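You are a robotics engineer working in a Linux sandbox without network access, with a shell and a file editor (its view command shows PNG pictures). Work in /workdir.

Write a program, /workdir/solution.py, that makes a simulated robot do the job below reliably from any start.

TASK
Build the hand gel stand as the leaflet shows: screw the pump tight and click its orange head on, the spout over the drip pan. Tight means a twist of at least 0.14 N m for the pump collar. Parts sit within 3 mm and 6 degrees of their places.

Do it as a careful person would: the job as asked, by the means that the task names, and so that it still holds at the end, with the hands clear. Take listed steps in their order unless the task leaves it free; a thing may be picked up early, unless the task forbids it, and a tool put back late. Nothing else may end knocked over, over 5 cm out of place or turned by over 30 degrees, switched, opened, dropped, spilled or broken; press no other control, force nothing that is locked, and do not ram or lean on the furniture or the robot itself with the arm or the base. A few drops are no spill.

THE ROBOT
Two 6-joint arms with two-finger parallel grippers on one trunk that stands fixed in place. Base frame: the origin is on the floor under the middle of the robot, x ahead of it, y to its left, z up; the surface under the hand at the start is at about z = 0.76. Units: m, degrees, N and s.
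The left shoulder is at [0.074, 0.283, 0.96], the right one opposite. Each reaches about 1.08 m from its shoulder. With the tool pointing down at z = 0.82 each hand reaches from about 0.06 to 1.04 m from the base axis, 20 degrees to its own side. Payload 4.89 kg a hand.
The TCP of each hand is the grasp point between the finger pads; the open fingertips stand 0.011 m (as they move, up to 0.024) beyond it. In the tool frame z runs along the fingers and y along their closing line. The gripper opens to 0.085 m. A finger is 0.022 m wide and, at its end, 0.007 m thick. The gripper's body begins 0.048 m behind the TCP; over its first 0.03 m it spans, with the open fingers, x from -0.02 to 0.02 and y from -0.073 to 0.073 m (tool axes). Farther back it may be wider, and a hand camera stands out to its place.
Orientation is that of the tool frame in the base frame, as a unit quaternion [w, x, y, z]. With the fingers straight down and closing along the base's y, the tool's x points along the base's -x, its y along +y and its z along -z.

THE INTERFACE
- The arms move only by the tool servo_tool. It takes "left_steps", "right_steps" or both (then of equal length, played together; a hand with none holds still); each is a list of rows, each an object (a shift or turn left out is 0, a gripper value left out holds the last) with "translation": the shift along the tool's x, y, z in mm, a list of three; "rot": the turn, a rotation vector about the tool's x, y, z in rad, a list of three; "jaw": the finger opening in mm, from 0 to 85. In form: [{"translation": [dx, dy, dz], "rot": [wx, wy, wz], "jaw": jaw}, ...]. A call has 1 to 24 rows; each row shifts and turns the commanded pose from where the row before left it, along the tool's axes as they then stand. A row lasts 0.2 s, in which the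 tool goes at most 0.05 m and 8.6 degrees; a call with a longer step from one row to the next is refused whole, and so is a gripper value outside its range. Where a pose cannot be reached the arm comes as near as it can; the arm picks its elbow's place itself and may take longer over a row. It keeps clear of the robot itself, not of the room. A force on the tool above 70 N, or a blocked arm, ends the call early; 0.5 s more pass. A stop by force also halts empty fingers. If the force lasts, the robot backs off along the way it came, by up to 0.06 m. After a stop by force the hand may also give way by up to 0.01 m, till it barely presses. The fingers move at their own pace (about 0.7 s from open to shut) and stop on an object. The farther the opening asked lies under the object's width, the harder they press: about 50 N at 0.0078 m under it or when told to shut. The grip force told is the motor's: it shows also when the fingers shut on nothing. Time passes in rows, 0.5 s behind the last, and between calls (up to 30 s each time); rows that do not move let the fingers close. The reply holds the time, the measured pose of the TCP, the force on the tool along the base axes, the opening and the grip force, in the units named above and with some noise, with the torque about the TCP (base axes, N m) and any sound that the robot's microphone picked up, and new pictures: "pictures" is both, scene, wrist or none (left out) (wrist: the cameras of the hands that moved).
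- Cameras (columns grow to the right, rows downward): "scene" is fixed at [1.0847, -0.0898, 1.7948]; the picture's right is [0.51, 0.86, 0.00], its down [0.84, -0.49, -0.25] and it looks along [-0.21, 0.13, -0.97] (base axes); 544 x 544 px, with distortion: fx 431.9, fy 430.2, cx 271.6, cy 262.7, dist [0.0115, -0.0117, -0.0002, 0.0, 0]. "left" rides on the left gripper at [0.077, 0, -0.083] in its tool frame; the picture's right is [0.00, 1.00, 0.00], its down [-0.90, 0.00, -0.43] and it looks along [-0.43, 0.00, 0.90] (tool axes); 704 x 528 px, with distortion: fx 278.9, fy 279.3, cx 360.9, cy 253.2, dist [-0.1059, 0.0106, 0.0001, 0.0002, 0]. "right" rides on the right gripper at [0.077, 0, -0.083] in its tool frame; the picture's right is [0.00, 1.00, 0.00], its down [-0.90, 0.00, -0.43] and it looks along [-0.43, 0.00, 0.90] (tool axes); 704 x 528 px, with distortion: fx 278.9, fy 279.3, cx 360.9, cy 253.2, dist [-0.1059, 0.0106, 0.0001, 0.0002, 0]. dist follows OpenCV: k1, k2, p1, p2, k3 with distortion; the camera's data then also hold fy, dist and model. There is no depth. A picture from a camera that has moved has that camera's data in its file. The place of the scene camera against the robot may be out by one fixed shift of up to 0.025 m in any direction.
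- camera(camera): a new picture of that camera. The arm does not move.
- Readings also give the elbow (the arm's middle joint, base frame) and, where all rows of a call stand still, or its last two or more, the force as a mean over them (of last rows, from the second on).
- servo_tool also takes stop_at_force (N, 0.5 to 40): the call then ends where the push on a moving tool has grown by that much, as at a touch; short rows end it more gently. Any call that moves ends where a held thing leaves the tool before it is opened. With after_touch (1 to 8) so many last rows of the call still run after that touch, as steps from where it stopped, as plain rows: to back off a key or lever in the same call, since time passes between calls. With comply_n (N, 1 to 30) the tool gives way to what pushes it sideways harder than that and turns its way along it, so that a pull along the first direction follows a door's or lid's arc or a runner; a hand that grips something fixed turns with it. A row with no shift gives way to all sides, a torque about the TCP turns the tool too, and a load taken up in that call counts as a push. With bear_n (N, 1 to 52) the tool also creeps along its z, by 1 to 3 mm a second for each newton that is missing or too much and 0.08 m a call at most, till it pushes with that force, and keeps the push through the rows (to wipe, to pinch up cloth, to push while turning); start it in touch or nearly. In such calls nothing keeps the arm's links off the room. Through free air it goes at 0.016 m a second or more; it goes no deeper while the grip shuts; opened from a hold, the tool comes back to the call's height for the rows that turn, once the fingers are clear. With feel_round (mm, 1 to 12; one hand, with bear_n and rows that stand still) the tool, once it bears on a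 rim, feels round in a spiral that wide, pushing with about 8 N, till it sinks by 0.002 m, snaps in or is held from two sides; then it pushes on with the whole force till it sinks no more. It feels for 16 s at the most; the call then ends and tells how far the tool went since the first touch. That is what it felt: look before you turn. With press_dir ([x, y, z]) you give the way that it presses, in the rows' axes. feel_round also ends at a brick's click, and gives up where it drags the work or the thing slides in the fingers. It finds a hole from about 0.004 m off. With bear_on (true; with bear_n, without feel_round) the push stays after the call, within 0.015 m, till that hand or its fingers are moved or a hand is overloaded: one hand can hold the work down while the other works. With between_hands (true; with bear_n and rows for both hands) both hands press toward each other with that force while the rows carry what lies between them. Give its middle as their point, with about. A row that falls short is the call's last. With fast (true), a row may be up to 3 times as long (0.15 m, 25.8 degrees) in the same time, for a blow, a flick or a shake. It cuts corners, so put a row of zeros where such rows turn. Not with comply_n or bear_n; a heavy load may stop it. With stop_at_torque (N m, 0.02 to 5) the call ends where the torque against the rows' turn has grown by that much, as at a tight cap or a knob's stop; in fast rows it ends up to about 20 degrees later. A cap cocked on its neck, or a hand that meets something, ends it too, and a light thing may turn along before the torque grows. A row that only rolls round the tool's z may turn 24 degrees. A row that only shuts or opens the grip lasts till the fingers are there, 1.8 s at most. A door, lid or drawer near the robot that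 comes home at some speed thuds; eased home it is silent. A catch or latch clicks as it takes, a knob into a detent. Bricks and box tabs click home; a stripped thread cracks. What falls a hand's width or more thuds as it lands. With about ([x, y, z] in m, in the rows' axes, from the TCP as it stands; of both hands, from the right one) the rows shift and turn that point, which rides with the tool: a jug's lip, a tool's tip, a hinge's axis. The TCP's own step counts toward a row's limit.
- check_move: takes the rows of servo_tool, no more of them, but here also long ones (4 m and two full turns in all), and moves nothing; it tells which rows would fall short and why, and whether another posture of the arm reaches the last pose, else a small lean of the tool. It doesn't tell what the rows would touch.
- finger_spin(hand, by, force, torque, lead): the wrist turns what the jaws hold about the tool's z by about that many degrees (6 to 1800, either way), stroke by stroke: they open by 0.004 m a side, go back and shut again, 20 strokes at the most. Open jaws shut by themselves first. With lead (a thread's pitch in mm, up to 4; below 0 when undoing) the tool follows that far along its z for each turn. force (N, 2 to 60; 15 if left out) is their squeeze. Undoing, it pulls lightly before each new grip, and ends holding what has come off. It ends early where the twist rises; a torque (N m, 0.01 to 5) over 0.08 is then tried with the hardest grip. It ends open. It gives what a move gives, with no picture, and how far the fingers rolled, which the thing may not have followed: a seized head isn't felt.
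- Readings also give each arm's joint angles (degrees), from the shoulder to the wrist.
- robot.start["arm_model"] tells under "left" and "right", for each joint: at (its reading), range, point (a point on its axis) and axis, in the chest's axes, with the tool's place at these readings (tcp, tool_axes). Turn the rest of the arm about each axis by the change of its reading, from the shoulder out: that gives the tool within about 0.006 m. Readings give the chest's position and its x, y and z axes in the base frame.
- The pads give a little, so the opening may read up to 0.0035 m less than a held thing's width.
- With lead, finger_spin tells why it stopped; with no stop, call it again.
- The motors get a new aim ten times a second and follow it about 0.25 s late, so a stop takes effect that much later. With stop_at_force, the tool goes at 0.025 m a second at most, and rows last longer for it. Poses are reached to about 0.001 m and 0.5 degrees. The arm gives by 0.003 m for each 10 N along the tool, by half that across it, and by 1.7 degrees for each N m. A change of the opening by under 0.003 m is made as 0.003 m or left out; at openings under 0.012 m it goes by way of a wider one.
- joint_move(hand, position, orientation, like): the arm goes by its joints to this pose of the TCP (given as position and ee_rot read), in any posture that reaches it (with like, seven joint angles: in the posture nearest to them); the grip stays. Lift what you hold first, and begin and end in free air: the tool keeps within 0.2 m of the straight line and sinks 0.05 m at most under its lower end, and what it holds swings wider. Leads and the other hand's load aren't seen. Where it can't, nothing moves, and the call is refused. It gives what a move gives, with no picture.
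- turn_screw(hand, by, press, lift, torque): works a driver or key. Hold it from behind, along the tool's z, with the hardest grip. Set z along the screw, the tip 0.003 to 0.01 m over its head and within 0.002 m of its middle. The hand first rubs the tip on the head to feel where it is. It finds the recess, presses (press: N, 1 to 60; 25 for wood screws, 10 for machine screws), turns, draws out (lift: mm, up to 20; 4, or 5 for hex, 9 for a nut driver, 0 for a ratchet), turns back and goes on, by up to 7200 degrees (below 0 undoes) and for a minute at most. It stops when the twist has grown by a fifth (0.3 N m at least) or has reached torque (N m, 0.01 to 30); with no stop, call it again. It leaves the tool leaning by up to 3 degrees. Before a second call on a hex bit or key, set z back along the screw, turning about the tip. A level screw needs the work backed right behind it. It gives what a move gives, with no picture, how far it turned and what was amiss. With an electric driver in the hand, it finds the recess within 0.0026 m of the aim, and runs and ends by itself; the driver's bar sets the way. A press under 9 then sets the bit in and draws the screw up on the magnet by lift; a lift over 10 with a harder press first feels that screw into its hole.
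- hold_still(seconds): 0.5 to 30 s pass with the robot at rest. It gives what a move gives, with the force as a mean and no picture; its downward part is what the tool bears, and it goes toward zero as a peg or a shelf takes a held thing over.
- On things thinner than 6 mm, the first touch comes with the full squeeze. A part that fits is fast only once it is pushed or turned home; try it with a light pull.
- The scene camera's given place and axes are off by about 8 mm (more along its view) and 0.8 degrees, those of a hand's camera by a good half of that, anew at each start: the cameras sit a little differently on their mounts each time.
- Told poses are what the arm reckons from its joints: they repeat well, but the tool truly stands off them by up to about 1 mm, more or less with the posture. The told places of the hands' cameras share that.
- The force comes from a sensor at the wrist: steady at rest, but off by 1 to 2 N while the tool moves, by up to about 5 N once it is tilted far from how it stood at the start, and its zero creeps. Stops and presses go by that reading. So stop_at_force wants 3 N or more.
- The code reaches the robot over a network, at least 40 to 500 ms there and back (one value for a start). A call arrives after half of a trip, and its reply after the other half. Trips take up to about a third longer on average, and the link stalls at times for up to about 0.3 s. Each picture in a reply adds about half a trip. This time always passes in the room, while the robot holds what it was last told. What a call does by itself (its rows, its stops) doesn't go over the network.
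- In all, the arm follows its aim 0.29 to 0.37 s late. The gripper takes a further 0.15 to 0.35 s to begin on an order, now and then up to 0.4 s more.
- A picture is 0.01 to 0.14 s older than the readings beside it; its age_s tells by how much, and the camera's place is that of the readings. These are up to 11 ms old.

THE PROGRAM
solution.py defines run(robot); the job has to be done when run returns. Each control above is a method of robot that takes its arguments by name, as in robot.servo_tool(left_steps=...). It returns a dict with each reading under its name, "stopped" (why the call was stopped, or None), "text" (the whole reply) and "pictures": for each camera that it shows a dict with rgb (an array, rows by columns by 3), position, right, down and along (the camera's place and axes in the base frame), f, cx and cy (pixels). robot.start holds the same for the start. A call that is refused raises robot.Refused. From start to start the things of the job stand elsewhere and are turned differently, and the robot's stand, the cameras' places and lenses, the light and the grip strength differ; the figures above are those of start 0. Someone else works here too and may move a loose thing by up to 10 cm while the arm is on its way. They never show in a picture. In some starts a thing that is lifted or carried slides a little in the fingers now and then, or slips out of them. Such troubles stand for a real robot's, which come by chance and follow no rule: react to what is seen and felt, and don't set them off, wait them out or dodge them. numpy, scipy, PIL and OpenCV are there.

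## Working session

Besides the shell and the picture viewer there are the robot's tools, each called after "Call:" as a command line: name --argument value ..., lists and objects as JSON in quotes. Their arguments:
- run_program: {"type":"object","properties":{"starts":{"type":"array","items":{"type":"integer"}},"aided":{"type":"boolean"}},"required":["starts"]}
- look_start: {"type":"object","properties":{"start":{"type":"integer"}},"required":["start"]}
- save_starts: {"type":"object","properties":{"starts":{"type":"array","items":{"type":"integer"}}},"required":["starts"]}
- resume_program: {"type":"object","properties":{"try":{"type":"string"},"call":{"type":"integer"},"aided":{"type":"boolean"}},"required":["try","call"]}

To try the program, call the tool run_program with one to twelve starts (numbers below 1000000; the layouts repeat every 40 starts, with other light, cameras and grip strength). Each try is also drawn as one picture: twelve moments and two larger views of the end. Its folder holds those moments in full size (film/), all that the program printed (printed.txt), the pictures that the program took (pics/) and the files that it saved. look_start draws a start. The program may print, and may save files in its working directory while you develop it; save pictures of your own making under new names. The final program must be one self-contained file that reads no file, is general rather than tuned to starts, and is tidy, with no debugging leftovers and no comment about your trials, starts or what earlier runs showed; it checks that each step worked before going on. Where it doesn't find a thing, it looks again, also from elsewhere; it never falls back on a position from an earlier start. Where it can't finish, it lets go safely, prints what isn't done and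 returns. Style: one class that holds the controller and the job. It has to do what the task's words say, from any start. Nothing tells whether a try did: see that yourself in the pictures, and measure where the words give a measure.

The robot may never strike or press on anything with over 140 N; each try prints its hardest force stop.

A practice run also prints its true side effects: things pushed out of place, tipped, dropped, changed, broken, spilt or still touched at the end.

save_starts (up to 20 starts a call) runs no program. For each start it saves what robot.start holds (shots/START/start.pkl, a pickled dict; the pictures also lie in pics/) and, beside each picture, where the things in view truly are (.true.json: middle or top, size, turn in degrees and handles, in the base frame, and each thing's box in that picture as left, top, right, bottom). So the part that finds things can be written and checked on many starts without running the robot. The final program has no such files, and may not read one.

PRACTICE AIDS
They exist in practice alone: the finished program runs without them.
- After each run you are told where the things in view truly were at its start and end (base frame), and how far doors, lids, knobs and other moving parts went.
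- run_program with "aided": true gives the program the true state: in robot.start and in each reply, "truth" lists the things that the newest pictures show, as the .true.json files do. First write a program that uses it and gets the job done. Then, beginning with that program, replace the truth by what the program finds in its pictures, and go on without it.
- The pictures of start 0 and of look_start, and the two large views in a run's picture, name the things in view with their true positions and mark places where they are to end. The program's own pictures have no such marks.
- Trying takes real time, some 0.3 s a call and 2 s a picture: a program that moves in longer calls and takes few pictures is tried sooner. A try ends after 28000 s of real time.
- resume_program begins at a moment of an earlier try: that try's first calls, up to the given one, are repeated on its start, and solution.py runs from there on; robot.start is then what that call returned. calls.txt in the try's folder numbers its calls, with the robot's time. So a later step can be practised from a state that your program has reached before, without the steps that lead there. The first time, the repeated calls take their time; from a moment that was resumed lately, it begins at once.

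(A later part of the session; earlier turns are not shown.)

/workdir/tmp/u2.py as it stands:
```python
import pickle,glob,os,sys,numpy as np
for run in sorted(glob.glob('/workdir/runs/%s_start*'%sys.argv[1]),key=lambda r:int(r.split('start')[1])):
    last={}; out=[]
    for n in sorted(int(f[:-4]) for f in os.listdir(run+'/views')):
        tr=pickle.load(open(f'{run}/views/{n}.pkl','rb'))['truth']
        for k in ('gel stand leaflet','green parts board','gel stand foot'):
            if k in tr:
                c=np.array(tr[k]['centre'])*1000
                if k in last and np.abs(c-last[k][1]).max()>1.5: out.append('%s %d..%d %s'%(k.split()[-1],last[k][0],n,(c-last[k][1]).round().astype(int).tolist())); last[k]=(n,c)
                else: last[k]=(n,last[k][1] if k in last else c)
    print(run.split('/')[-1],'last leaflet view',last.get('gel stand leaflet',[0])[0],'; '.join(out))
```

Call:
run_program --starts '[3,7,20,22,26,29,32,34,35,38,52,41]' --aided true

```text
start 3: the program ran to its end; ended at 1291 s after 510 calls; force stops 0; side effects: none; picture: runs/043_start3/film.png
truly, at the start (base frame, m): drip pan middle [0.637, 0.259, 0.781], turned -173.0 degrees; drip grid middle [0.816, 0.358, 0.78], turned -104.0 degrees; square post middle [0.855, 0.18, 0.866], turned -90.0 degrees; bottle cradle middle [0.588, 0.116, 0.783], turned -158.0 degrees; spacer sleeve middle [0.822, 0.256, 0.799], turned 82.0 degrees; empty refill bottle middle [0.759, -0.169, 0.826], turned -175.0 degrees; neck ring middle [0.634, -0.222, 0.781], turned -78.0 degrees; hand gel sign middle [0.896, -0.223, 0.816], turned -87.0 degrees; pump collar middle [0.863, -0.088, 0.788], turned -25.0 degrees; pump head middle [0.722, 0.152, 0.78], turned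 -158.0 degrees; wet wipe pack middle [0.652, 0.559, 0.836], turned -7.0 degrees; gel stand foot middle [0.743, 0.03, 0.783], turned -90.0 degrees; wet wipe pack middle [0.484, 0.538, 0.785], turned -40.0 degrees; green parts board middle [0.76, 0.03, 0.808], turned -90.0 degrees; travel wipe sachet middle [0.503, 0.588, 0.815], turned -78.0 degrees; wet wipe pack middle [0.758, 0.512, 0.785], turned -4.0 degrees
truly, at the end (base frame, m): drip pan middle [0.692, 0.029, 0.798], turned 90.0 degrees; drip grid middle [0.692, 0.03, 0.806], turned 90.0 degrees; square post middle [0.81, 0.03, 0.871], turned -90.0 degrees; bottle cradle middle [0.776, 0.029, 0.81], turned -90.0 degrees; spacer sleeve middle [0.81, 0.029, 0.853], turned 90.0 degrees; empty refill bottle middle [0.755, 0.03, 0.85], turned 180.0 degrees; neck ring middle [0.778, 0.03, 0.891], turned -90.0 degrees; hand gel sign middle [0.81, 0.03, 0.989], turned -90.0 degrees; pump collar middle [0.755, 0.03, 0.871], turned 152.0 degrees; pump head middle [0.737, 0.03, 0.931], turned -90.0 degrees; travel wipe sachet middle [0.503, 0.588, 0.815], turned -78.0 degrees; wet wipe pack middle [0.484, 0.538, 0.785], turned -40.0 degrees; wet wipe pack middle [0.652, 0.559, 0.836], turned -7.0 degrees
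truly, parts that move: kitchen scale tare button slides from 0 (shut) to 2 (open) mm: -0 at the start, -0 to -0 on the way, -0 at the end
The stand is built.

start 7: the program ran to its end; ended at 1312 s after 520 calls; force stops 0; side effects: none; picture: runs/043_start7/film.png
truly, at the start (base frame, m): drip pan middle [0.564, 0.268, 0.776], turned 106.0 degrees; drip grid middle [0.85, 0.375, 0.78], turned 92.0 degrees; square post middle [0.855, 0.18, 0.866], turned -90.0 degrees; bottle cradle middle [0.558, 0.058, 0.775], turned 162.0 degrees; spacer sleeve middle [0.778, 0.237, 0.799], turned -71.0 degrees; empty refill bottle middle [0.76, -0.144, 0.826], turned -11.0 degrees; neck ring middle [0.667, -0.235, 0.781], turned 139.0 degrees; hand gel sign middle [0.885, -0.229, 0.816], turned -13.0 degrees; pump collar middle [0.787, 0.166, 0.788], turned -134.0 degrees; pump head middle [0.617, -0.128, 0.78], turned 160.0 degrees; wet wipe pack middle [0.484, 0.538, 0.785], turned -40.0 degrees; wet wipe pack middle [0.652, 0.559, 0.836], turned -7.0 degrees; travel wipe sachet middle [0.503, 0.588, 0.815], turned -78.0 degrees; wet wipe pack middle [0.564, 0.609, 0.785], turned -37.0 degrees; gel stand foot middle [0.743, 0.03, 0.783], turned -90.0 degrees; wet wipe pack middle [0.758, 0.512, 0.785], turned -4.0 degrees
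truly, at the end (base frame, m): drip pan middle [0.692, 0.029, 0.798], turned 90.0 degrees; drip grid middle [0.691, 0.029, 0.806], turned -90.0 degrees; square post middle [0.81, 0.03, 0.871], turned -90.0 degrees; bottle cradle middle [0.776, 0.029, 0.81], turned -90.0 degrees; spacer sleeve middle [0.81, 0.029, 0.853], turned 0.0 degrees; empty refill bottle middle [0.754, 0.029, 0.85], turned 0.0 degrees; neck ring middle [0.778, 0.029, 0.891], turned -90.0 degrees; hand gel sign middle [0.81, 0.03, 0.989], turned 90.0 degrees; pump collar middle [0.754, 0.029, 0.871], turned 172.0 degrees; pump head middle [0.737, 0.029, 0.931], turned -89.0 degrees; travel wipe sachet middle [0.503, 0.588, 0.815], turned -78.0 degrees; wet wipe pack middle [0.484, 0.538, 0.785], turned -40.0 degrees; wet wipe pack middle [0.652, 0.559, 0.836], turned -7.0 degrees
truly, parts that move: kitchen scale tare button slides from 0 (shut) to 2 (open) mm: -0 at the start, -0 to -0 on the way, -0 at the end
The stand is built.

start 20: the program ran to its end; ended at 1274 s after 552 calls; force stops 0; side effects: none; picture: runs/043_start20/film.png
truly, at the start (base frame, m): drip pan middle [0.946, -0.262, 0.77], turned -60.0 degrees; drip grid middle [0.747, -0.314, 0.785], turned -154.0 degrees; square post middle [0.645, -0.18, 0.866], turned 90.0 degrees; bottle cradle middle [0.955, -0.01, 0.775], turned 79.0 degrees; spacer sleeve middle [0.652, -0.23, 0.799], turned 175.0 degrees; empty refill bottle middle [0.688, 0.382, 0.802], turned -9.0 degrees; neck ring middle [0.937, 0.104, 0.77], turned 157.0 degrees; hand gel sign middle [0.611, 0.219, 0.816], turned 133.0 degrees; pump collar middle [0.583, -0.004, 0.777], turned 47.0 degrees; pump head middle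 [0.77, 0.151, 0.78], turned 171.0 degrees; gel stand leaflet middle [0.399, -0.016, 0.893], turned 91.0 degrees; wet wipe pack middle [0.742, -0.512, 0.785], turned 176.0 degrees; green parts board middle [0.74, -0.03, 0.808], turned 90.0 degrees; gel stand foot middle [0.757, -0.03, 0.783], turned 90.0 degrees; wet wipe pack middle [0.758, -0.615, 0.876], turned 93.0 degrees; kitchen scale middle [0.71, 0.45, 0.769], turned 90.0 degrees
truly, at the end (base frame, m): drip pan middle [0.808, -0.03, 0.798], turned -90.0 degrees; drip grid middle [0.809, -0.03, 0.806], turned -91.0 degrees; square post middle [0.69, -0.03, 0.871], turned 90.0 degrees; bottle cradle middle [0.724, -0.03, 0.81], turned 89.0 degrees; spacer sleeve middle [0.69, -0.03, 0.853], turned 90.0 degrees; empty refill bottle middle [0.747, -0.031, 0.85], turned 179.0 degrees; neck ring middle [0.723, -0.03, 0.891], turned 90.0 degrees; hand gel sign middle [0.69, -0.03, 0.989], turned 90.0 degrees; pump collar middle [0.747, -0.031, 0.871], turned 72.0 degrees; pump head middle [0.764, -0.031, 0.931], turned 89.0 degrees
truly, parts that move: kitchen scale tare button slides from 0 (shut) to 2 (open) mm: -0 at the start, -0 to -0 on the way, -0 at the end
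The stand is built.

start 22: the program ran to its end; ended at 1391 s after 577 calls; force stops 0; side effects: none; picture: runs/043_start22/film.png
truly, at the start (base frame, m): drip pan middle [0.569, 0.21, 0.781], turned -176.0 degrees; drip grid middle [0.744, 0.275, 0.785], turned -12.0 degrees; square post middle [0.805, 0.13, 0.866], turned -90.0 degrees; bottle cradle middle [0.594, 0.126, 0.786], turned -99.0 degrees; spacer sleeve middle [0.912, 0.281, 0.774], turned -87.0 degrees; empty refill bottle middle [0.912, -0.221, 0.788], turned 126.0 degrees; neck ring middle [0.666, -0.282, 0.781], turned 150.0 degrees; hand gel sign middle [0.805, -0.285, 0.816], turned -90.0 degrees; pump collar middle [0.731, 0.118, 0.788], turned 161.0 degrees; pump head middle [0.521, -0.131, 0.769], turned -35.0 degrees; wet wipe pack middle [0.692, 0.565, 0.876], turned -87.0 degrees; wet wipe pack middle [0.602, 0.509, 0.836], turned -7.0 degrees; wet wipe pack middle [0.708, 0.462, 0.785], turned -4.0 degrees; gel stand foot middle [0.693, -0.02, 0.783], turned -90.0 degrees; green parts board middle [0.71, -0.02, 0.808], turned -90.0 degrees; wet wipe pack middle [0.813, 0.618, 0.834], turned -178.0 degrees
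truly, at the end (base frame, m): drip pan middle [0.642, -0.02, 0.798], turned -90.0 degrees; drip grid middle [0.642, -0.019, 0.806], turned -90.0 degrees; square post middle [0.76, -0.02, 0.871], turned -91.0 degrees; bottle cradle middle [0.725, -0.019, 0.81], turned -92.0 degrees; spacer sleeve middle [0.76, -0.02, 0.853], turned -91.0 degrees; empty refill bottle middle [0.704, -0.018, 0.85], turned 88.0 degrees; neck ring middle [0.728, -0.019, 0.891], turned -91.0 degrees; hand gel sign middle [0.76, -0.02, 0.989], turned 90.0 degrees; pump collar middle [0.704, -0.018, 0.871], turned -143.0 degrees; pump head middle [0.686, -0.017, 0.931], turned -93.0 degrees; travel wipe sachet middle [0.403, 0.697, 0.778], turned -114.0 degrees; travel wipe sachet middle [0.383, 0.666, 0.766], turned -126.0 degrees
truly, parts that move: kitchen scale tare button slides from 0 (shut) to 2 (open) mm: -0 at the start, -0 to -0 on the way, -0 at the end
The stand is built.

start 26: the program ran to its end; ended at 1897 s after 658 calls; force stops 0; side effects: none; picture: runs/043_start26/film.png
truly, at the start (base frame, m): drip pan middle [0.919, -0.148, 0.781], turned -31.0 degrees; drip grid middle [0.668, -0.198, 0.78], turned -106.0 degrees; square post middle [0.745, -0.08, 0.866], turned 90.0 degrees; bottle cradle middle [0.901, -0.046, 0.786], turned -93.0 degrees; spacer sleeve middle [0.829, -0.226, 0.799], turned -6.0 degrees; empty refill bottle middle [0.857, 0.182, 0.826], turned 82.0 degrees; neck ring middle [0.888, 0.351, 0.781], turned 41.0 degrees; hand gel sign middle [0.643, 0.214, 0.786], turned -90.0 degrees; pump collar middle [0.684, -0.028, 0.776], turned -37.0 degrees; pump head middle [0.926, 0.234, 0.78], turned -9.0 degrees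; gel stand leaflet middle [0.52, 0.11, 0.893], turned 90.0 degrees; green parts board middle [0.84, 0.07, 0.808], turned 90.0 degrees; gel stand foot middle [0.857, 0.07, 0.783], turned 90.0 degrees
truly, at the end (base frame, m): drip pan middle [0.807, -0.216, 0.823], turned 39.0 degrees; drip grid middle [0.684, -0.221, 0.78], turned -134.0 degrees; square post middle [0.74, 0.012, 0.866], turned 90.0 degrees; bottle cradle middle [0.923, -0.088, 0.786], turned -89.0 degrees; spacer sleeve middle [0.865, -0.273, 0.799], turned -1.0 degrees; empty refill bottle middle [0.823, -0.111, 0.795], turned 15.0 degrees; neck ring middle [0.881, 0.307, 0.781], turned 45.0 degrees; hand gel sign middle [0.838, 0.231, 0.782], turned -131.0 degrees; pump collar middle [0.683, -0.028, 0.777], turned -36.0 degrees; pump head middle [0.927, 0.194, 0.78], turned -5.0 degrees
truly, parts that move: kitchen scale tare button slides from 0 (shut) to 2 (open) mm: -0 at the start, -0 to -0 on the way, -0 at the end
At the pan: not found: post.
At the pan: room had to be made for the pan.
At the pan: room had to be made for the pan.
At the pan: the foot is not where it was.
At the pan: the foot is not where it was.
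At the pan: the foot is not where it was.
At the pan: the pan is not in the hand.
At the pan: the foot is not where it was.
At the pan: the foot is not where it was.
Stopped: the pan could not be fitted.
Not done: pan, grid, post, cradle, sleeve, bottle, ring, pump, head, sign.

start 29: the program ran to its end; ended at 1213 s after 541 calls; force stops 0; side effects: none; picture: runs/043_start29/film.png
truly, at the start (base frame, m): drip pan middle [0.919, -0.364, 0.778], turned -26.0 degrees; drip grid middle [0.661, -0.462, 0.78], turned 42.0 degrees; square post middle [0.645, -0.28, 0.866], turned 90.0 degrees; bottle cradle middle [0.797, -0.485, 0.782], turned -108.0 degrees; spacer sleeve middle [0.646, -0.336, 0.799], turned -24.0 degrees; empty refill bottle middle [0.75, 0.287, 0.802], turned -97.0 degrees; neck ring middle [0.855, 0.094, 0.781], turned 103.0 degrees; hand gel sign middle [0.566, 0.087, 0.805], turned 99.0 degrees; pump collar middle [0.579, -0.081, 0.777], turned 0.0 degrees; pump head middle [0.896, -0.019, 0.78], turned 117.0 degrees; gel stand leaflet middle [0.42, -0.09, 0.893], turned 90.0 degrees; green parts board middle [0.74, -0.13, 0.808], turned 90.0 degrees; gel stand foot middle [0.757, -0.13, 0.783], turned 90.0 degrees; kitchen scale middle [0.71, 0.35, 0.769], turned 90.0 degrees; wet wipe pack middle [0.758, -0.714, 0.876], turned 93.0 degrees; wet wipe pack middle [0.742, -0.612, 0.785], turned 176.0 degrees
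truly, at the end (base frame, m): drip pan middle [0.808, -0.13, 0.798], turned -90.0 degrees; drip grid middle [0.808, -0.13, 0.806], turned 90.0 degrees; square post middle [0.69, -0.129, 0.871], turned 90.0 degrees; bottle cradle middle [0.724, -0.129, 0.81], turned 90.0 degrees; spacer sleeve middle [0.69, -0.129, 0.853], turned 90.0 degrees; empty refill bottle middle [0.745, -0.13, 0.85], turned 90.0 degrees; neck ring middle [0.722, -0.129, 0.891], turned 90.0 degrees; hand gel sign middle [0.69, -0.129, 0.989], turned 90.0 degrees; pump collar middle [0.745, -0.13, 0.871], turned -66.0 degrees; pump head middle [0.763, -0.13, 0.931], turned 89.0 degrees; spray bottle middle [0.37, 0.59, 0.895], turned -70.0 degrees; sponge middle [0.53, 0.58, 0.776]
truly, parts that move: kitchen scale tare button slides from 0 (shut) to 2 (open) mm: -0 at the start, -0 to -0 on the way, -0 at the end
The stand is built.

start 32: the program ran to its end; ended at 3167 s after 1181 calls; force stops 0; side effects: none; picture: runs/043_start32/film.png
truly, at the start (base frame, m): drip pan middle [0.903, -0.324, 0.78], turned 175.0 degrees; drip grid middle [0.729, -0.35, 0.78], turned 86.0 degrees; square post middle [0.645, -0.18, 0.866], turned 90.0 degrees; bottle cradle middle [0.825, -0.157, 0.786], turned 85.0 degrees; spacer sleeve middle [0.652, -0.236, 0.799], turned -15.0 degrees; empty refill bottle middle [0.688, 0.392, 0.802], turned -86.0 degrees; neck ring middle [0.785, 0.294, 0.781], turned -83.0 degrees; hand gel sign middle [0.598, 0.225, 0.816], turned -21.0 degrees; pump collar middle [0.626, -0.008, 0.788], turned -71.0 degrees; pump head middle [0.892, -0.061, 0.78], turned 172.0 degrees; gel stand leaflet middle [0.427, -0.056, 0.893],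 turned 85.0 degrees; wet wipe pack middle [0.742, -0.512, 0.785], turned 176.0 degrees; wet wipe pack middle [0.758, -0.614, 0.876], turned 93.0 degrees; wet wipe pack middle [0.638, -0.668, 0.834], turned 2.0 degrees; green parts board middle [0.74, -0.03, 0.808], turned 90.0 degrees; gel stand foot middle [0.757, -0.03, 0.783], turned 90.0 degrees
truly, at the end (base frame, m): drip pan middle [0.808, -0.03, 0.798], turned 90.0 degrees; drip grid middle [0.807, -0.03, 0.806], turned -90.0 degrees; square post middle [0.69, -0.03, 0.871], turned 89.0 degrees; bottle cradle middle [0.725, -0.03, 0.81], turned 89.0 degrees; spacer sleeve middle [0.69, -0.029, 0.853], turned 90.0 degrees; empty refill bottle middle [0.747, -0.03, 0.85], turned 179.0 degrees; neck ring middle [0.723, -0.03, 0.891], turned 89.0 degrees; hand gel sign middle [0.69, -0.03, 0.989], turned -90.0 degrees; pump collar middle [0.747, -0.03, 0.871], turned 34.0 degrees; pump head middle [0.765, -0.03, 0.93], turned 90.0 degrees; spray bottle middle [0.37, 0.69, 0.895], turned -70.0 degrees
truly, parts that move: kitchen scale tare button slides from 0 (shut) to 2 (open) mm: -0 at the start, -0 to -0 on the way, -0 at the end
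At the bottle: the bottle is not in the hand.
At the bottle: not found: bottle.
At the bottle: not found: bottle.
At the bottle: not found: bottle.
At the bottle: not found: bottle.
At the bottle: not found: bottle.
At the bottle: not found: bottle.
The stand is built.

start 34: the program ran to its end; ended at 1178 s after 489 calls; force stops 0; side effects: none; picture: runs/043_start34/film.png
truly, at the start (base frame, m): drip pan middle [0.783, 0.225, 0.781], turned -12.0 degrees; drip grid middle [0.911, 0.32, 0.78], turned -139.0 degrees; square post middle [0.905, 0.13, 0.866], turned -90.0 degrees; bottle cradle middle [0.771, 0.109, 0.786], turned 79.0 degrees; spacer sleeve middle [0.914, 0.202, 0.799], turned -172.0 degrees; empty refill bottle middle [0.869, -0.345, 0.826], turned 74.0 degrees; neck ring middle [0.61, -0.037, 0.77], turned -148.0 degrees; hand gel sign middle [0.991, -0.054, 0.805], turned 102.0 degrees; pump collar middle [0.831, -0.266, 0.788], turned -87.0 degrees; pump head middle [0.694, -0.176, 0.78], turned 54.0 degrees; wet wipe pack middle [0.534, 0.488, 0.785], turned -40.0 degrees; wet wipe pack middle [0.702, 0.509, 0.836], turned -7.0 degrees; travel wipe sachet middle [0.553, 0.538, 0.815], turned -78.0 degrees; gel stand foot middle [0.793, -0.02, 0.783], turned -90.0 degrees; wet wipe pack middle [0.614, 0.559, 0.785], turned -37.0 degrees; wet wipe pack middle [0.808, 0.462, 0.785], turned -4.0 degrees
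truly, at the end (base frame, m): drip pan middle [0.742, -0.019, 0.798], turned -90.0 degrees; drip grid middle [0.742, -0.02, 0.806], turned 90.0 degrees; square post middle [0.86, -0.02, 0.871], turned -90.0 degrees; bottle cradle middle [0.826, -0.02, 0.81], turned -91.0 degrees; spacer sleeve middle [0.86, -0.02, 0.853], turned 180.0 degrees; empty refill bottle middle [0.804, -0.02, 0.85], turned 88.0 degrees; neck ring middle [0.828, -0.02, 0.891], turned -91.0 degrees; hand gel sign middle [0.86, -0.02, 0.989], turned 90.0 degrees; pump collar middle [0.804, -0.02, 0.871], turned -137.0 degrees; pump head middle [0.786, -0.019, 0.93], turned -90.0 degrees; wet wipe pack middle [0.534, 0.488, 0.785], turned -40.0 degrees
truly, parts that move: kitchen scale tare button slides from 0 (shut) to 2 (open) mm: -0 at the start, -0 to -0 on the way, -0 at the end
The stand is built.

start 35: the program ran to its end; ended at 1568 s after 590 calls; force stops 0; side effects: none; picture: runs/043_start35/film.png
truly, at the start (base frame, m): drip pan middle [0.49, 0.246, 0.779], turned 128.0 degrees; drip grid middle [0.833, 0.144, 0.78], turned 90.0 degrees; square post middle [0.755, 0.08, 0.866], turned -90.0 degrees; bottle cradle middle [0.479, 0.063, 0.782], turned -81.0 degrees; spacer sleeve middle [0.735, 0.269, 0.799], turned 98.0 degrees; empty refill bottle middle [0.693, -0.463, 0.802], turned 90.0 degrees; neck ring middle [0.591, -0.314, 0.781], turned -91.0 degrees; hand gel sign middle [0.755, -0.335, 0.816], turned -90.0 degrees; pump collar middle [0.875, -0.249, 0.777], turned 11.0 degrees; pump head middle [0.567, -0.413, 0.78], turned 14.0 degrees; gel stand foot middle [0.643, -0.07, 0.783], turned -90.0 degrees; green parts board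 middle [0.66, -0.07, 0.808], turned -90.0 degrees; wet wipe pack middle [0.552, 0.459, 0.836], turned -7.0 degrees; wet wipe pack middle [0.642, 0.515, 0.876], turned -87.0 degrees; wet wipe pack middle [0.658, 0.412, 0.785], turned -4.0 degrees; travel wipe sachet middle [0.403, 0.488, 0.815], turned -78.0 degrees
truly, at the end (base frame, m): drip pan middle [0.592, -0.071, 0.798], turned 90.0 degrees; drip grid middle [0.592, -0.07, 0.806], turned 90.0 degrees; square post middle [0.71, -0.07, 0.871], turned -90.0 degrees; bottle cradle middle [0.676, -0.07, 0.81], turned -91.0 degrees; spacer sleeve middle [0.71, -0.071, 0.853], turned 90.0 degrees; empty refill bottle middle [0.655, -0.069, 0.85], turned 178.0 degrees; neck ring middle [0.677, -0.07, 0.891], turned -91.0 degrees; hand gel sign middle [0.71, -0.07, 0.989], turned 90.0 degrees; pump collar middle [0.655, -0.069, 0.871], turned -2.0 degrees; pump head middle [0.637, -0.069, 0.93], turned -89.0 degrees; travel wipe sachet middle [0.403, 0.488, 0.815], turned -78.0 degrees; wet wipe pack middle [0.547, 0.598, 0.834], turned -165.0 degrees; wet wipe pack middle [0.642, 0.515, 0.876], turned -87.0 degrees; wet wipe pack middle [0.552, 0.459, 0.836], turned -7.0 degrees; wet wipe pack middle [0.464, 0.509, 0.785], turned -37.0 degrees; travel wipe sachet middle [0.353, 0.647, 0.778], turned -114.0 degrees
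truly, parts that move: kitchen scale tare button slides from 0 (shut) to 2 (open) mm: -0 at the start, -0 to -0 on the way, -0 at the end
At the bottle: the bottle does not sit in the hand as it should.
The stand is built.

start 38: the program ran to its end; ended at 1863 s after 670 calls; force stops 0; side effects: none; picture: runs/043_start38/film.png
truly, at the start (base frame, m): drip pan middle [0.972, -0.018, 0.778], turned -143.0 degrees; drip grid middle [0.69, -0.403, 0.785], turned -152.0 degrees; square post middle [0.695, -0.23, 0.866], turned 90.0 degrees; bottle cradle middle [0.929, -0.382, 0.786], turned 69.0 degrees; spacer sleeve middle [0.581, -0.277, 0.774], turned 70.0 degrees; empty refill bottle middle [0.787, 0.037, 0.826], turned 24.0 degrees; neck ring middle [0.828, 0.249, 0.781], turned -24.0 degrees; hand gel sign middle [0.615, -0.009, 0.805], turned -70.0 degrees; pump collar middle [0.635, -0.112, 0.777], turned 35.0 degrees; pump head middle [0.93, 0.117, 0.78], turned -35.0 degrees; gel stand leaflet middle [0.455, -0.01, 0.893], turned 91.0 degrees; kitchen scale middle [0.76, 0.4, 0.769], turned 90.0 degrees
truly, at the end (base frame, m): drip pan middle [0.859, -0.08, 0.798], turned -90.0 degrees; drip grid middle [0.859, -0.081, 0.806], turned -90.0 degrees; square post middle [0.74, -0.08, 0.871], turned 90.0 degrees; bottle cradle middle [0.775, -0.08, 0.81], turned 89.0 degrees; spacer sleeve middle [0.74, -0.079, 0.853], turned 180.0 degrees; empty refill bottle middle [0.797, -0.081, 0.85], turned -1.0 degrees; neck ring middle [0.773, -0.08, 0.891], turned 90.0 degrees; hand gel sign middle [0.74, -0.079, 0.989], turned -90.0 degrees; pump collar middle [0.797, -0.081, 0.871], turned 119.0 degrees; pump head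 middle [0.815, -0.081, 0.93], turned 90.0 degrees
truly, parts that move: kitchen scale tare button slides from 0 (shut) to 2 (open) mm: -0 at the start, -0 to -0 on the way, -0 at the end; spray bottle trigger turns from 0 (shut) to 20 (open) degrees: -0 at the start, -0 to -0 on the way, -0 at the end
The sleeve does not go in.
The stand is built.

start 52: the program ran to its end; ended at 1492 s after 607 calls; force stops 0; side effects: none; picture: runs/043_start52/film.png
truly, at the start (base frame, m): drip pan middle [0.824, -0.082, 0.781], turned 65.0 degrees; drip grid middle [0.794, -0.218, 0.785], turned 154.0 degrees; square post middle [0.695, -0.08, 0.866], turned 90.0 degrees; bottle cradle middle [0.939, -0.063, 0.786], turned 73.0 degrees; spacer sleeve middle [0.712, -0.257, 0.799], turned -95.0 degrees; empty refill bottle middle [0.806, 0.184, 0.826], turned -25.0 degrees; neck ring middle [0.822, 0.391, 0.781], turned -57.0 degrees; hand gel sign middle [0.736, 0.297, 0.816], turned -179.0 degrees; pump collar middle [0.639, 0.271, 0.777], turned 8.0 degrees; pump head middle [0.963, 0.073, 0.769], turned 7.0 degrees; gel stand leaflet middle [0.446, 0.083, 0.893], turned 92.0 degrees; wet wipe pack middle [0.792, -0.412, 0.785], turned 176.0 degrees; wet wipe pack middle [0.808, -0.515, 0.876], turned 93.0 degrees; wet wipe pack middle [0.687, -0.568, 0.834], turned 2.0 degrees; gel stand foot middle [0.807, 0.07, 0.783], turned 90.0 degrees; green parts board middle [0.79, 0.07, 0.808], turned 90.0 degrees
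truly, at the end (base frame, m): drip pan middle [0.859, 0.07, 0.798], turned 90.0 degrees; drip grid middle [0.858, 0.069, 0.806], turned 90.0 degrees; square post middle [0.74, 0.07, 0.871], turned 89.0 degrees; bottle cradle middle [0.775, 0.069, 0.81], turned 88.0 degrees; spacer sleeve middle [0.74, 0.07, 0.853], turned -2.0 degrees; empty refill bottle middle [0.796, 0.067, 0.85], turned -91.0 degrees; neck ring middle [0.773, 0.069, 0.891], turned 89.0 degrees; hand gel sign middle [0.74, 0.07, 0.989], turned 90.0 degrees; pump collar middle [0.796, 0.067, 0.871], turned 84.0 degrees; pump head middle [0.814, 0.067, 0.931], turned 90.0 degrees
truly, parts that move: kitchen scale tare button slides from 0 (shut) to 2 (open) mm: -0 at the start, -0 to -0 on the way, -0 at the end
At the head: room had to be made for the head.
At the ring: the ring is not in the hand.
The stand is built.

start 41: the program ran to its end; ended at 2505 s after 952 calls; force stops 0; side effects: none; picture: runs/043_start41/film.png
truly, at the start (base frame, m): drip pan middle [1.005, 0.014, 0.779], turned 75.0 degrees; drip grid middle [0.778, -0.27, 0.785], turned -66.0 degrees; square post middle [0.745, -0.13, 0.866], turned 90.0 degrees; bottle cradle middle [0.91, -0.12, 0.786], turned 90.0 degrees; spacer sleeve middle [0.793, -0.172, 0.799], turned -31.0 degrees; empty refill bottle middle [0.85, 0.17, 0.826], turned 94.0 degrees; neck ring middle [0.971, 0.329, 0.781], turned -7.0 degrees; hand gel sign middle [0.711, 0.232, 0.816], turned 13.0 degrees; pump collar middle [0.685, -0.129, 0.788], turned -106.0 degrees; pump head middle [0.952, 0.223, 0.78], turned -22.0 degrees; kitchen scale middle [0.81, 0.5, 0.769], turned 90.0 degrees; gel stand leaflet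 middle [0.499, 0.084, 0.893], turned 94.0 degrees; green parts board middle [0.84, 0.02, 0.808], turned 90.0 degrees; gel stand foot middle [0.857, 0.02, 0.783], turned 90.0 degrees; kitchen scale tare button middle [0.896, 0.555, 0.779], slid to -0.0 (shut 0.0, open 0.002)
truly, at the end (base frame, m): drip pan middle [0.909, 0.021, 0.798], turned 90.0 degrees; drip grid middle [0.909, 0.02, 0.806], turned 90.0 degrees; square post middle [0.79, 0.02, 0.871], turned 90.0 degrees; bottle cradle middle [0.825, 0.019, 0.81], turned 89.0 degrees; spacer sleeve middle [0.79, 0.02, 0.853], turned -1.0 degrees; empty refill bottle middle [0.847, 0.018, 0.85], turned 89.0 degrees; neck ring middle [0.823, 0.02, 0.891], turned 89.0 degrees; hand gel sign middle [0.79, 0.02, 0.989], turned -90.0 degrees; pump collar middle [0.847, 0.018, 0.871], turned -123.0 degrees; pump head middle [0.865, 0.018, 0.93], turned 90.0 degrees
truly, parts that move: kitchen scale tare button slides from 0 (shut) to 2 (open) mm: -0 at the start, -0 to -0 on the way, -0 at the end
At the pan: room had to be made for the pan.
At the pan: the pan does not sit in the hand as it should.
At the pan: the pan is not in the hand.
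The grid does not go in.
The sleeve does not go in.
At the ring: the ring is not in the hand.
The stand is built.
```

```bash
cd /workdir; head -60 runs/043_start26/log.txt | cut -c1-190 | grep -v "  hold\|MARK"; python tmp/u2.py 043 2>&1 | cut -c1-260
```

```text
[60 195]   review low ['grid 0.58/749', 'sign 0.42/134']
[60 195] survey {'left': [-2.3, 3.8, -1.1, -0.4, -0.2, 0.7], 'right': [-2.6, 1.2, 2.1, -0.1, -0.2, -0.5]} err[ 0.8 -0.4  0.4]
[60 195] early ['sign']
[67 220] LOSE sign [559.5 212.7 805.3] err[-40.1  -1.    9.8]
[67 220] FOUND sign [686.9 212.9 774.1] err[ 0.9 -1.1 -0.4]
[71 230] LOSE grid [ 670.2 -197.9  766.3] err[ 1.9 -1.5  0.5]
[71 230]   review low ['grid 0.44/439']
[88 284] FOUND grid [ 669.1 -197.3  765.4] err[ 0.8 -1.  -0.4]
[88 284]   locate sign left 0.71/1225 [687.  213.4 774.3] moved 42.4 tilt 75.0 err[ 1.1 -0.6 -0.2]
[94 308]   leg sign left STAGE [871.6 247.5 789.7] up [ 1.   0.  -0.2] w 29.6 cost 35 tilt 0>26 last 0.74/604 all 0.72 [ 0.2  0.1  0.1  0.1 -0.2  0.1]
[111 354]   locate pan right 0.88/1355 [ 919.3 -148.6  770.8] moved 0.9 tilt 0.2 err[ 0.3 -0.5 -0.1]
[114 364]   leg pan right STAGE [ 807.4 -139.6  770.8] up [0. 0. 1.] w 2.7 cost 25 tilt 15>15 last 0.82/676 all 0.87 [ 0.1  0.   0.2  0.1 -0.1 -0. ]
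[134 416] LOSE post [745.1 -81.  771.1] err[ 0.1 -1.   0.1]
[134 416]   review low ['post 0.43/461']
[228 678] TROUBLE not found: post ['install', 'pick', 'locate', 'locate', 'review', 'search', 'search']
[251 750] FOUND post [ 771.3 -136.2  769.2] err[ 0.1  0.2 -1.8]
[258 772] LOSE pan [ 807.9 -138.8  770.9] err[-28.   48.2   0.1]
[258 772] FOUND pan [ 836.7 -187.4  770.9] err[ 0.8 -0.3  0.1]
[263 784] LOSE grid [ 668.7 -196.8  765.3] err[-15.8  22.6  -0.5]
[263 784] LOSE cradle [935.  -47.4 770.1] err[-22.4  42.5  -1. ]
[263 784] LOSE sleeve [ 828.8 -225.9  771.4] err[-35.8  47.    0.3]
[263 784]   review low ['grid 0.31/472', 'cradle 0.14/687', 'sleeve 0.15/403']
[330 970] FOUND grid [ 686.8 -219.9  766. ] err[ 1.5 -0.2  0.2]
[330 970] FOUND cradle [958.1 -87.5 771. ] err[ 0.7 -0.2 -0.2]
[330 970] FOUND sleeve [ 865.6 -273.7  771.4] err[ 0.7 -0.7  0.3]
[330 970]   locate pan right 0.87/1293 [ 836.6 -186.8  770.8] moved 55.9 tilt 0.2 err[ 0.6  0.2 -0.1]
[337 999] LOSE bottle [858.6 182.1 771.5] err[-4.  46.2  2. ]
[356 1056] FOUND bottle [862.8 135.5 770.8] err[ 0.8 -0.3  1.4]
[362 1078] LOSE ring [869.1 376.  771.4] err[ 9.2 44.  -0. ]
[362 1078] LOSE head [929.7 251.5 770.8] err[-0.  40.  -0.2]
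[362 1078] LOSE sign [871.9 248.  789.8] err[ 3.  47.9 -0.3]
[362 1078]   review low ['pan 0.60/306', 'ring 0.17/368', 'head 0.09/324', 'sign 0.27/693']
[362 1078] FOUND ring [858.8 330.6 770.1] err[ 1.1  0.8 -1.3]
[362 1078] FOUND head [929.9 211.4 770.2] err[ 1.6 -0.3 -0.9]
[362 1078] FOUND sign [872.6 202.8 789.7] err[ 1.6  0.3 -1.1]
[362 1078]   locate bottle left 0.76/966 [863.3 135.8 770.5] moved 46.5 tilt 0.3 err[ 1.1 -0.   1.1]
[365 1091]   leg bottle left STAGE [807.4 -63.6 767.7] up [0. 0. 1.] w 48.0 cost 19 tilt 15>15 last 0.73/473 all 0.76 [-0.1  0.1  0.   0.   0.1  0. ]
[375 1116] TROUBLE room had to be made for the pan ['install', 'pick']
[382 1138] LOSE pan [ 836.6 -186.8  770.8] err[-7.4 10.2 -0.1]
[382 1138] FOUND pan [ 844.9 -197.1  770.8] err[ 0.9 -0.2 -0. ]
[386 1148] LOSE bottle [806.9 -64.6 795. ] err[-15.7  46.8  56.5]
[386 1148]   review low ['bottle 0.19/737']
[405 1201] FOUND bottle [836.1 -57.  795.2] err[ 0.8 -1.2  0.1]
[405 1201]   locate pan right 0.92/1338 [ 844.7 -196.9  771. ] moved 13.0 tilt 0.5 err[0.8 0.  0.2]
[410 1231]   review low ['bottle 0.60/825']
[410 1231]   locate post right 0.78/773 [ 771.2 -136.3  770.6] moved 1.8 tilt 0.1 err[ 0.1 -0.2 -0.4]
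043_start3 last leaflet view 507 
043_start7 last leaflet view 517 
043_start20 last leaflet view 550 
043_start22 last leaflet view 576 
043_start26 last leaflet view 650 board 218..223 [14, -48, 0]; foot 218..223 [14, -46, 0]
043_start29 last leaflet view 540 
043_start32 last leaflet view 1179 
043_start34 last leaflet view 486 
043_start35 last leaflet view 588 
043_start38 last leaflet view 667 
043_start41 last leaflet view 950 leaflet 71..83 [3, -225, 0]; leaflet 935..948 [-1, 222, 0]
043_start52 last leaflet view 606 leaflet 74..86 [5, -222, 0]; leaflet 592..604 [2, 223, 0]
```

View /workdir/runs/043_start26/film.png

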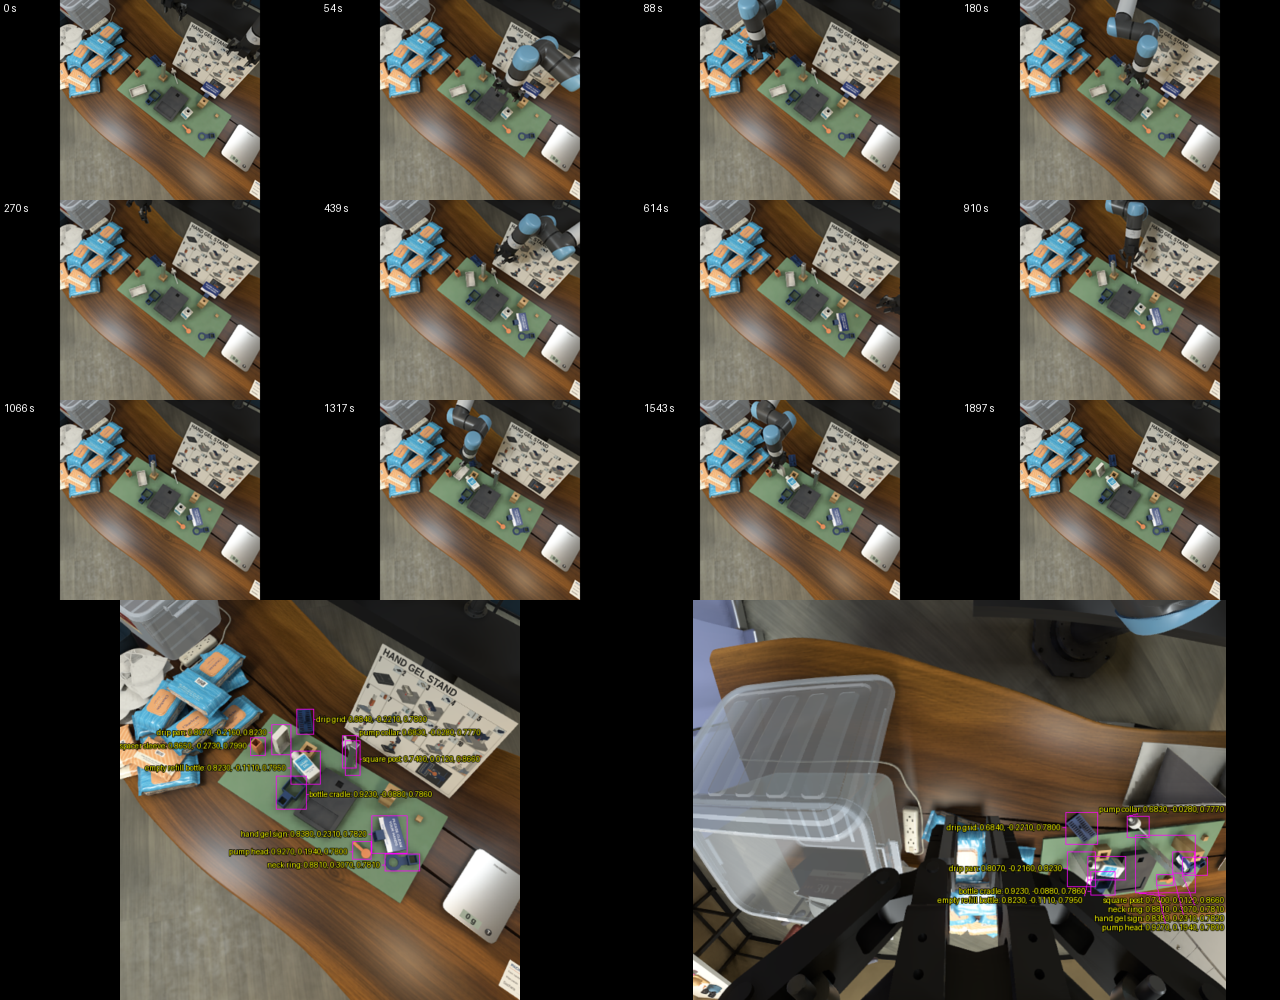

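```bash
cd /workdir; wc -l src/*.py; ls runs | tail -15
```

```text
  280 src/a_model.py
  155 src/b_arm.py
  164 src/c_fit.py
  260 src/d_find.py
  197 src/m_move.py
   70 src/n_look.py
  107 src/o_search.py
  144 src/p_plan.py
  311 src/q_hand.py
  110 src/r_job.py
 1798 total
042_start31
042_start39
042_start8
043_start20
043_start22
043_start26
043_start29
043_start3
043_start32
043_start34
043_start35
043_start38
043_start41
043_start52
043_start7
```

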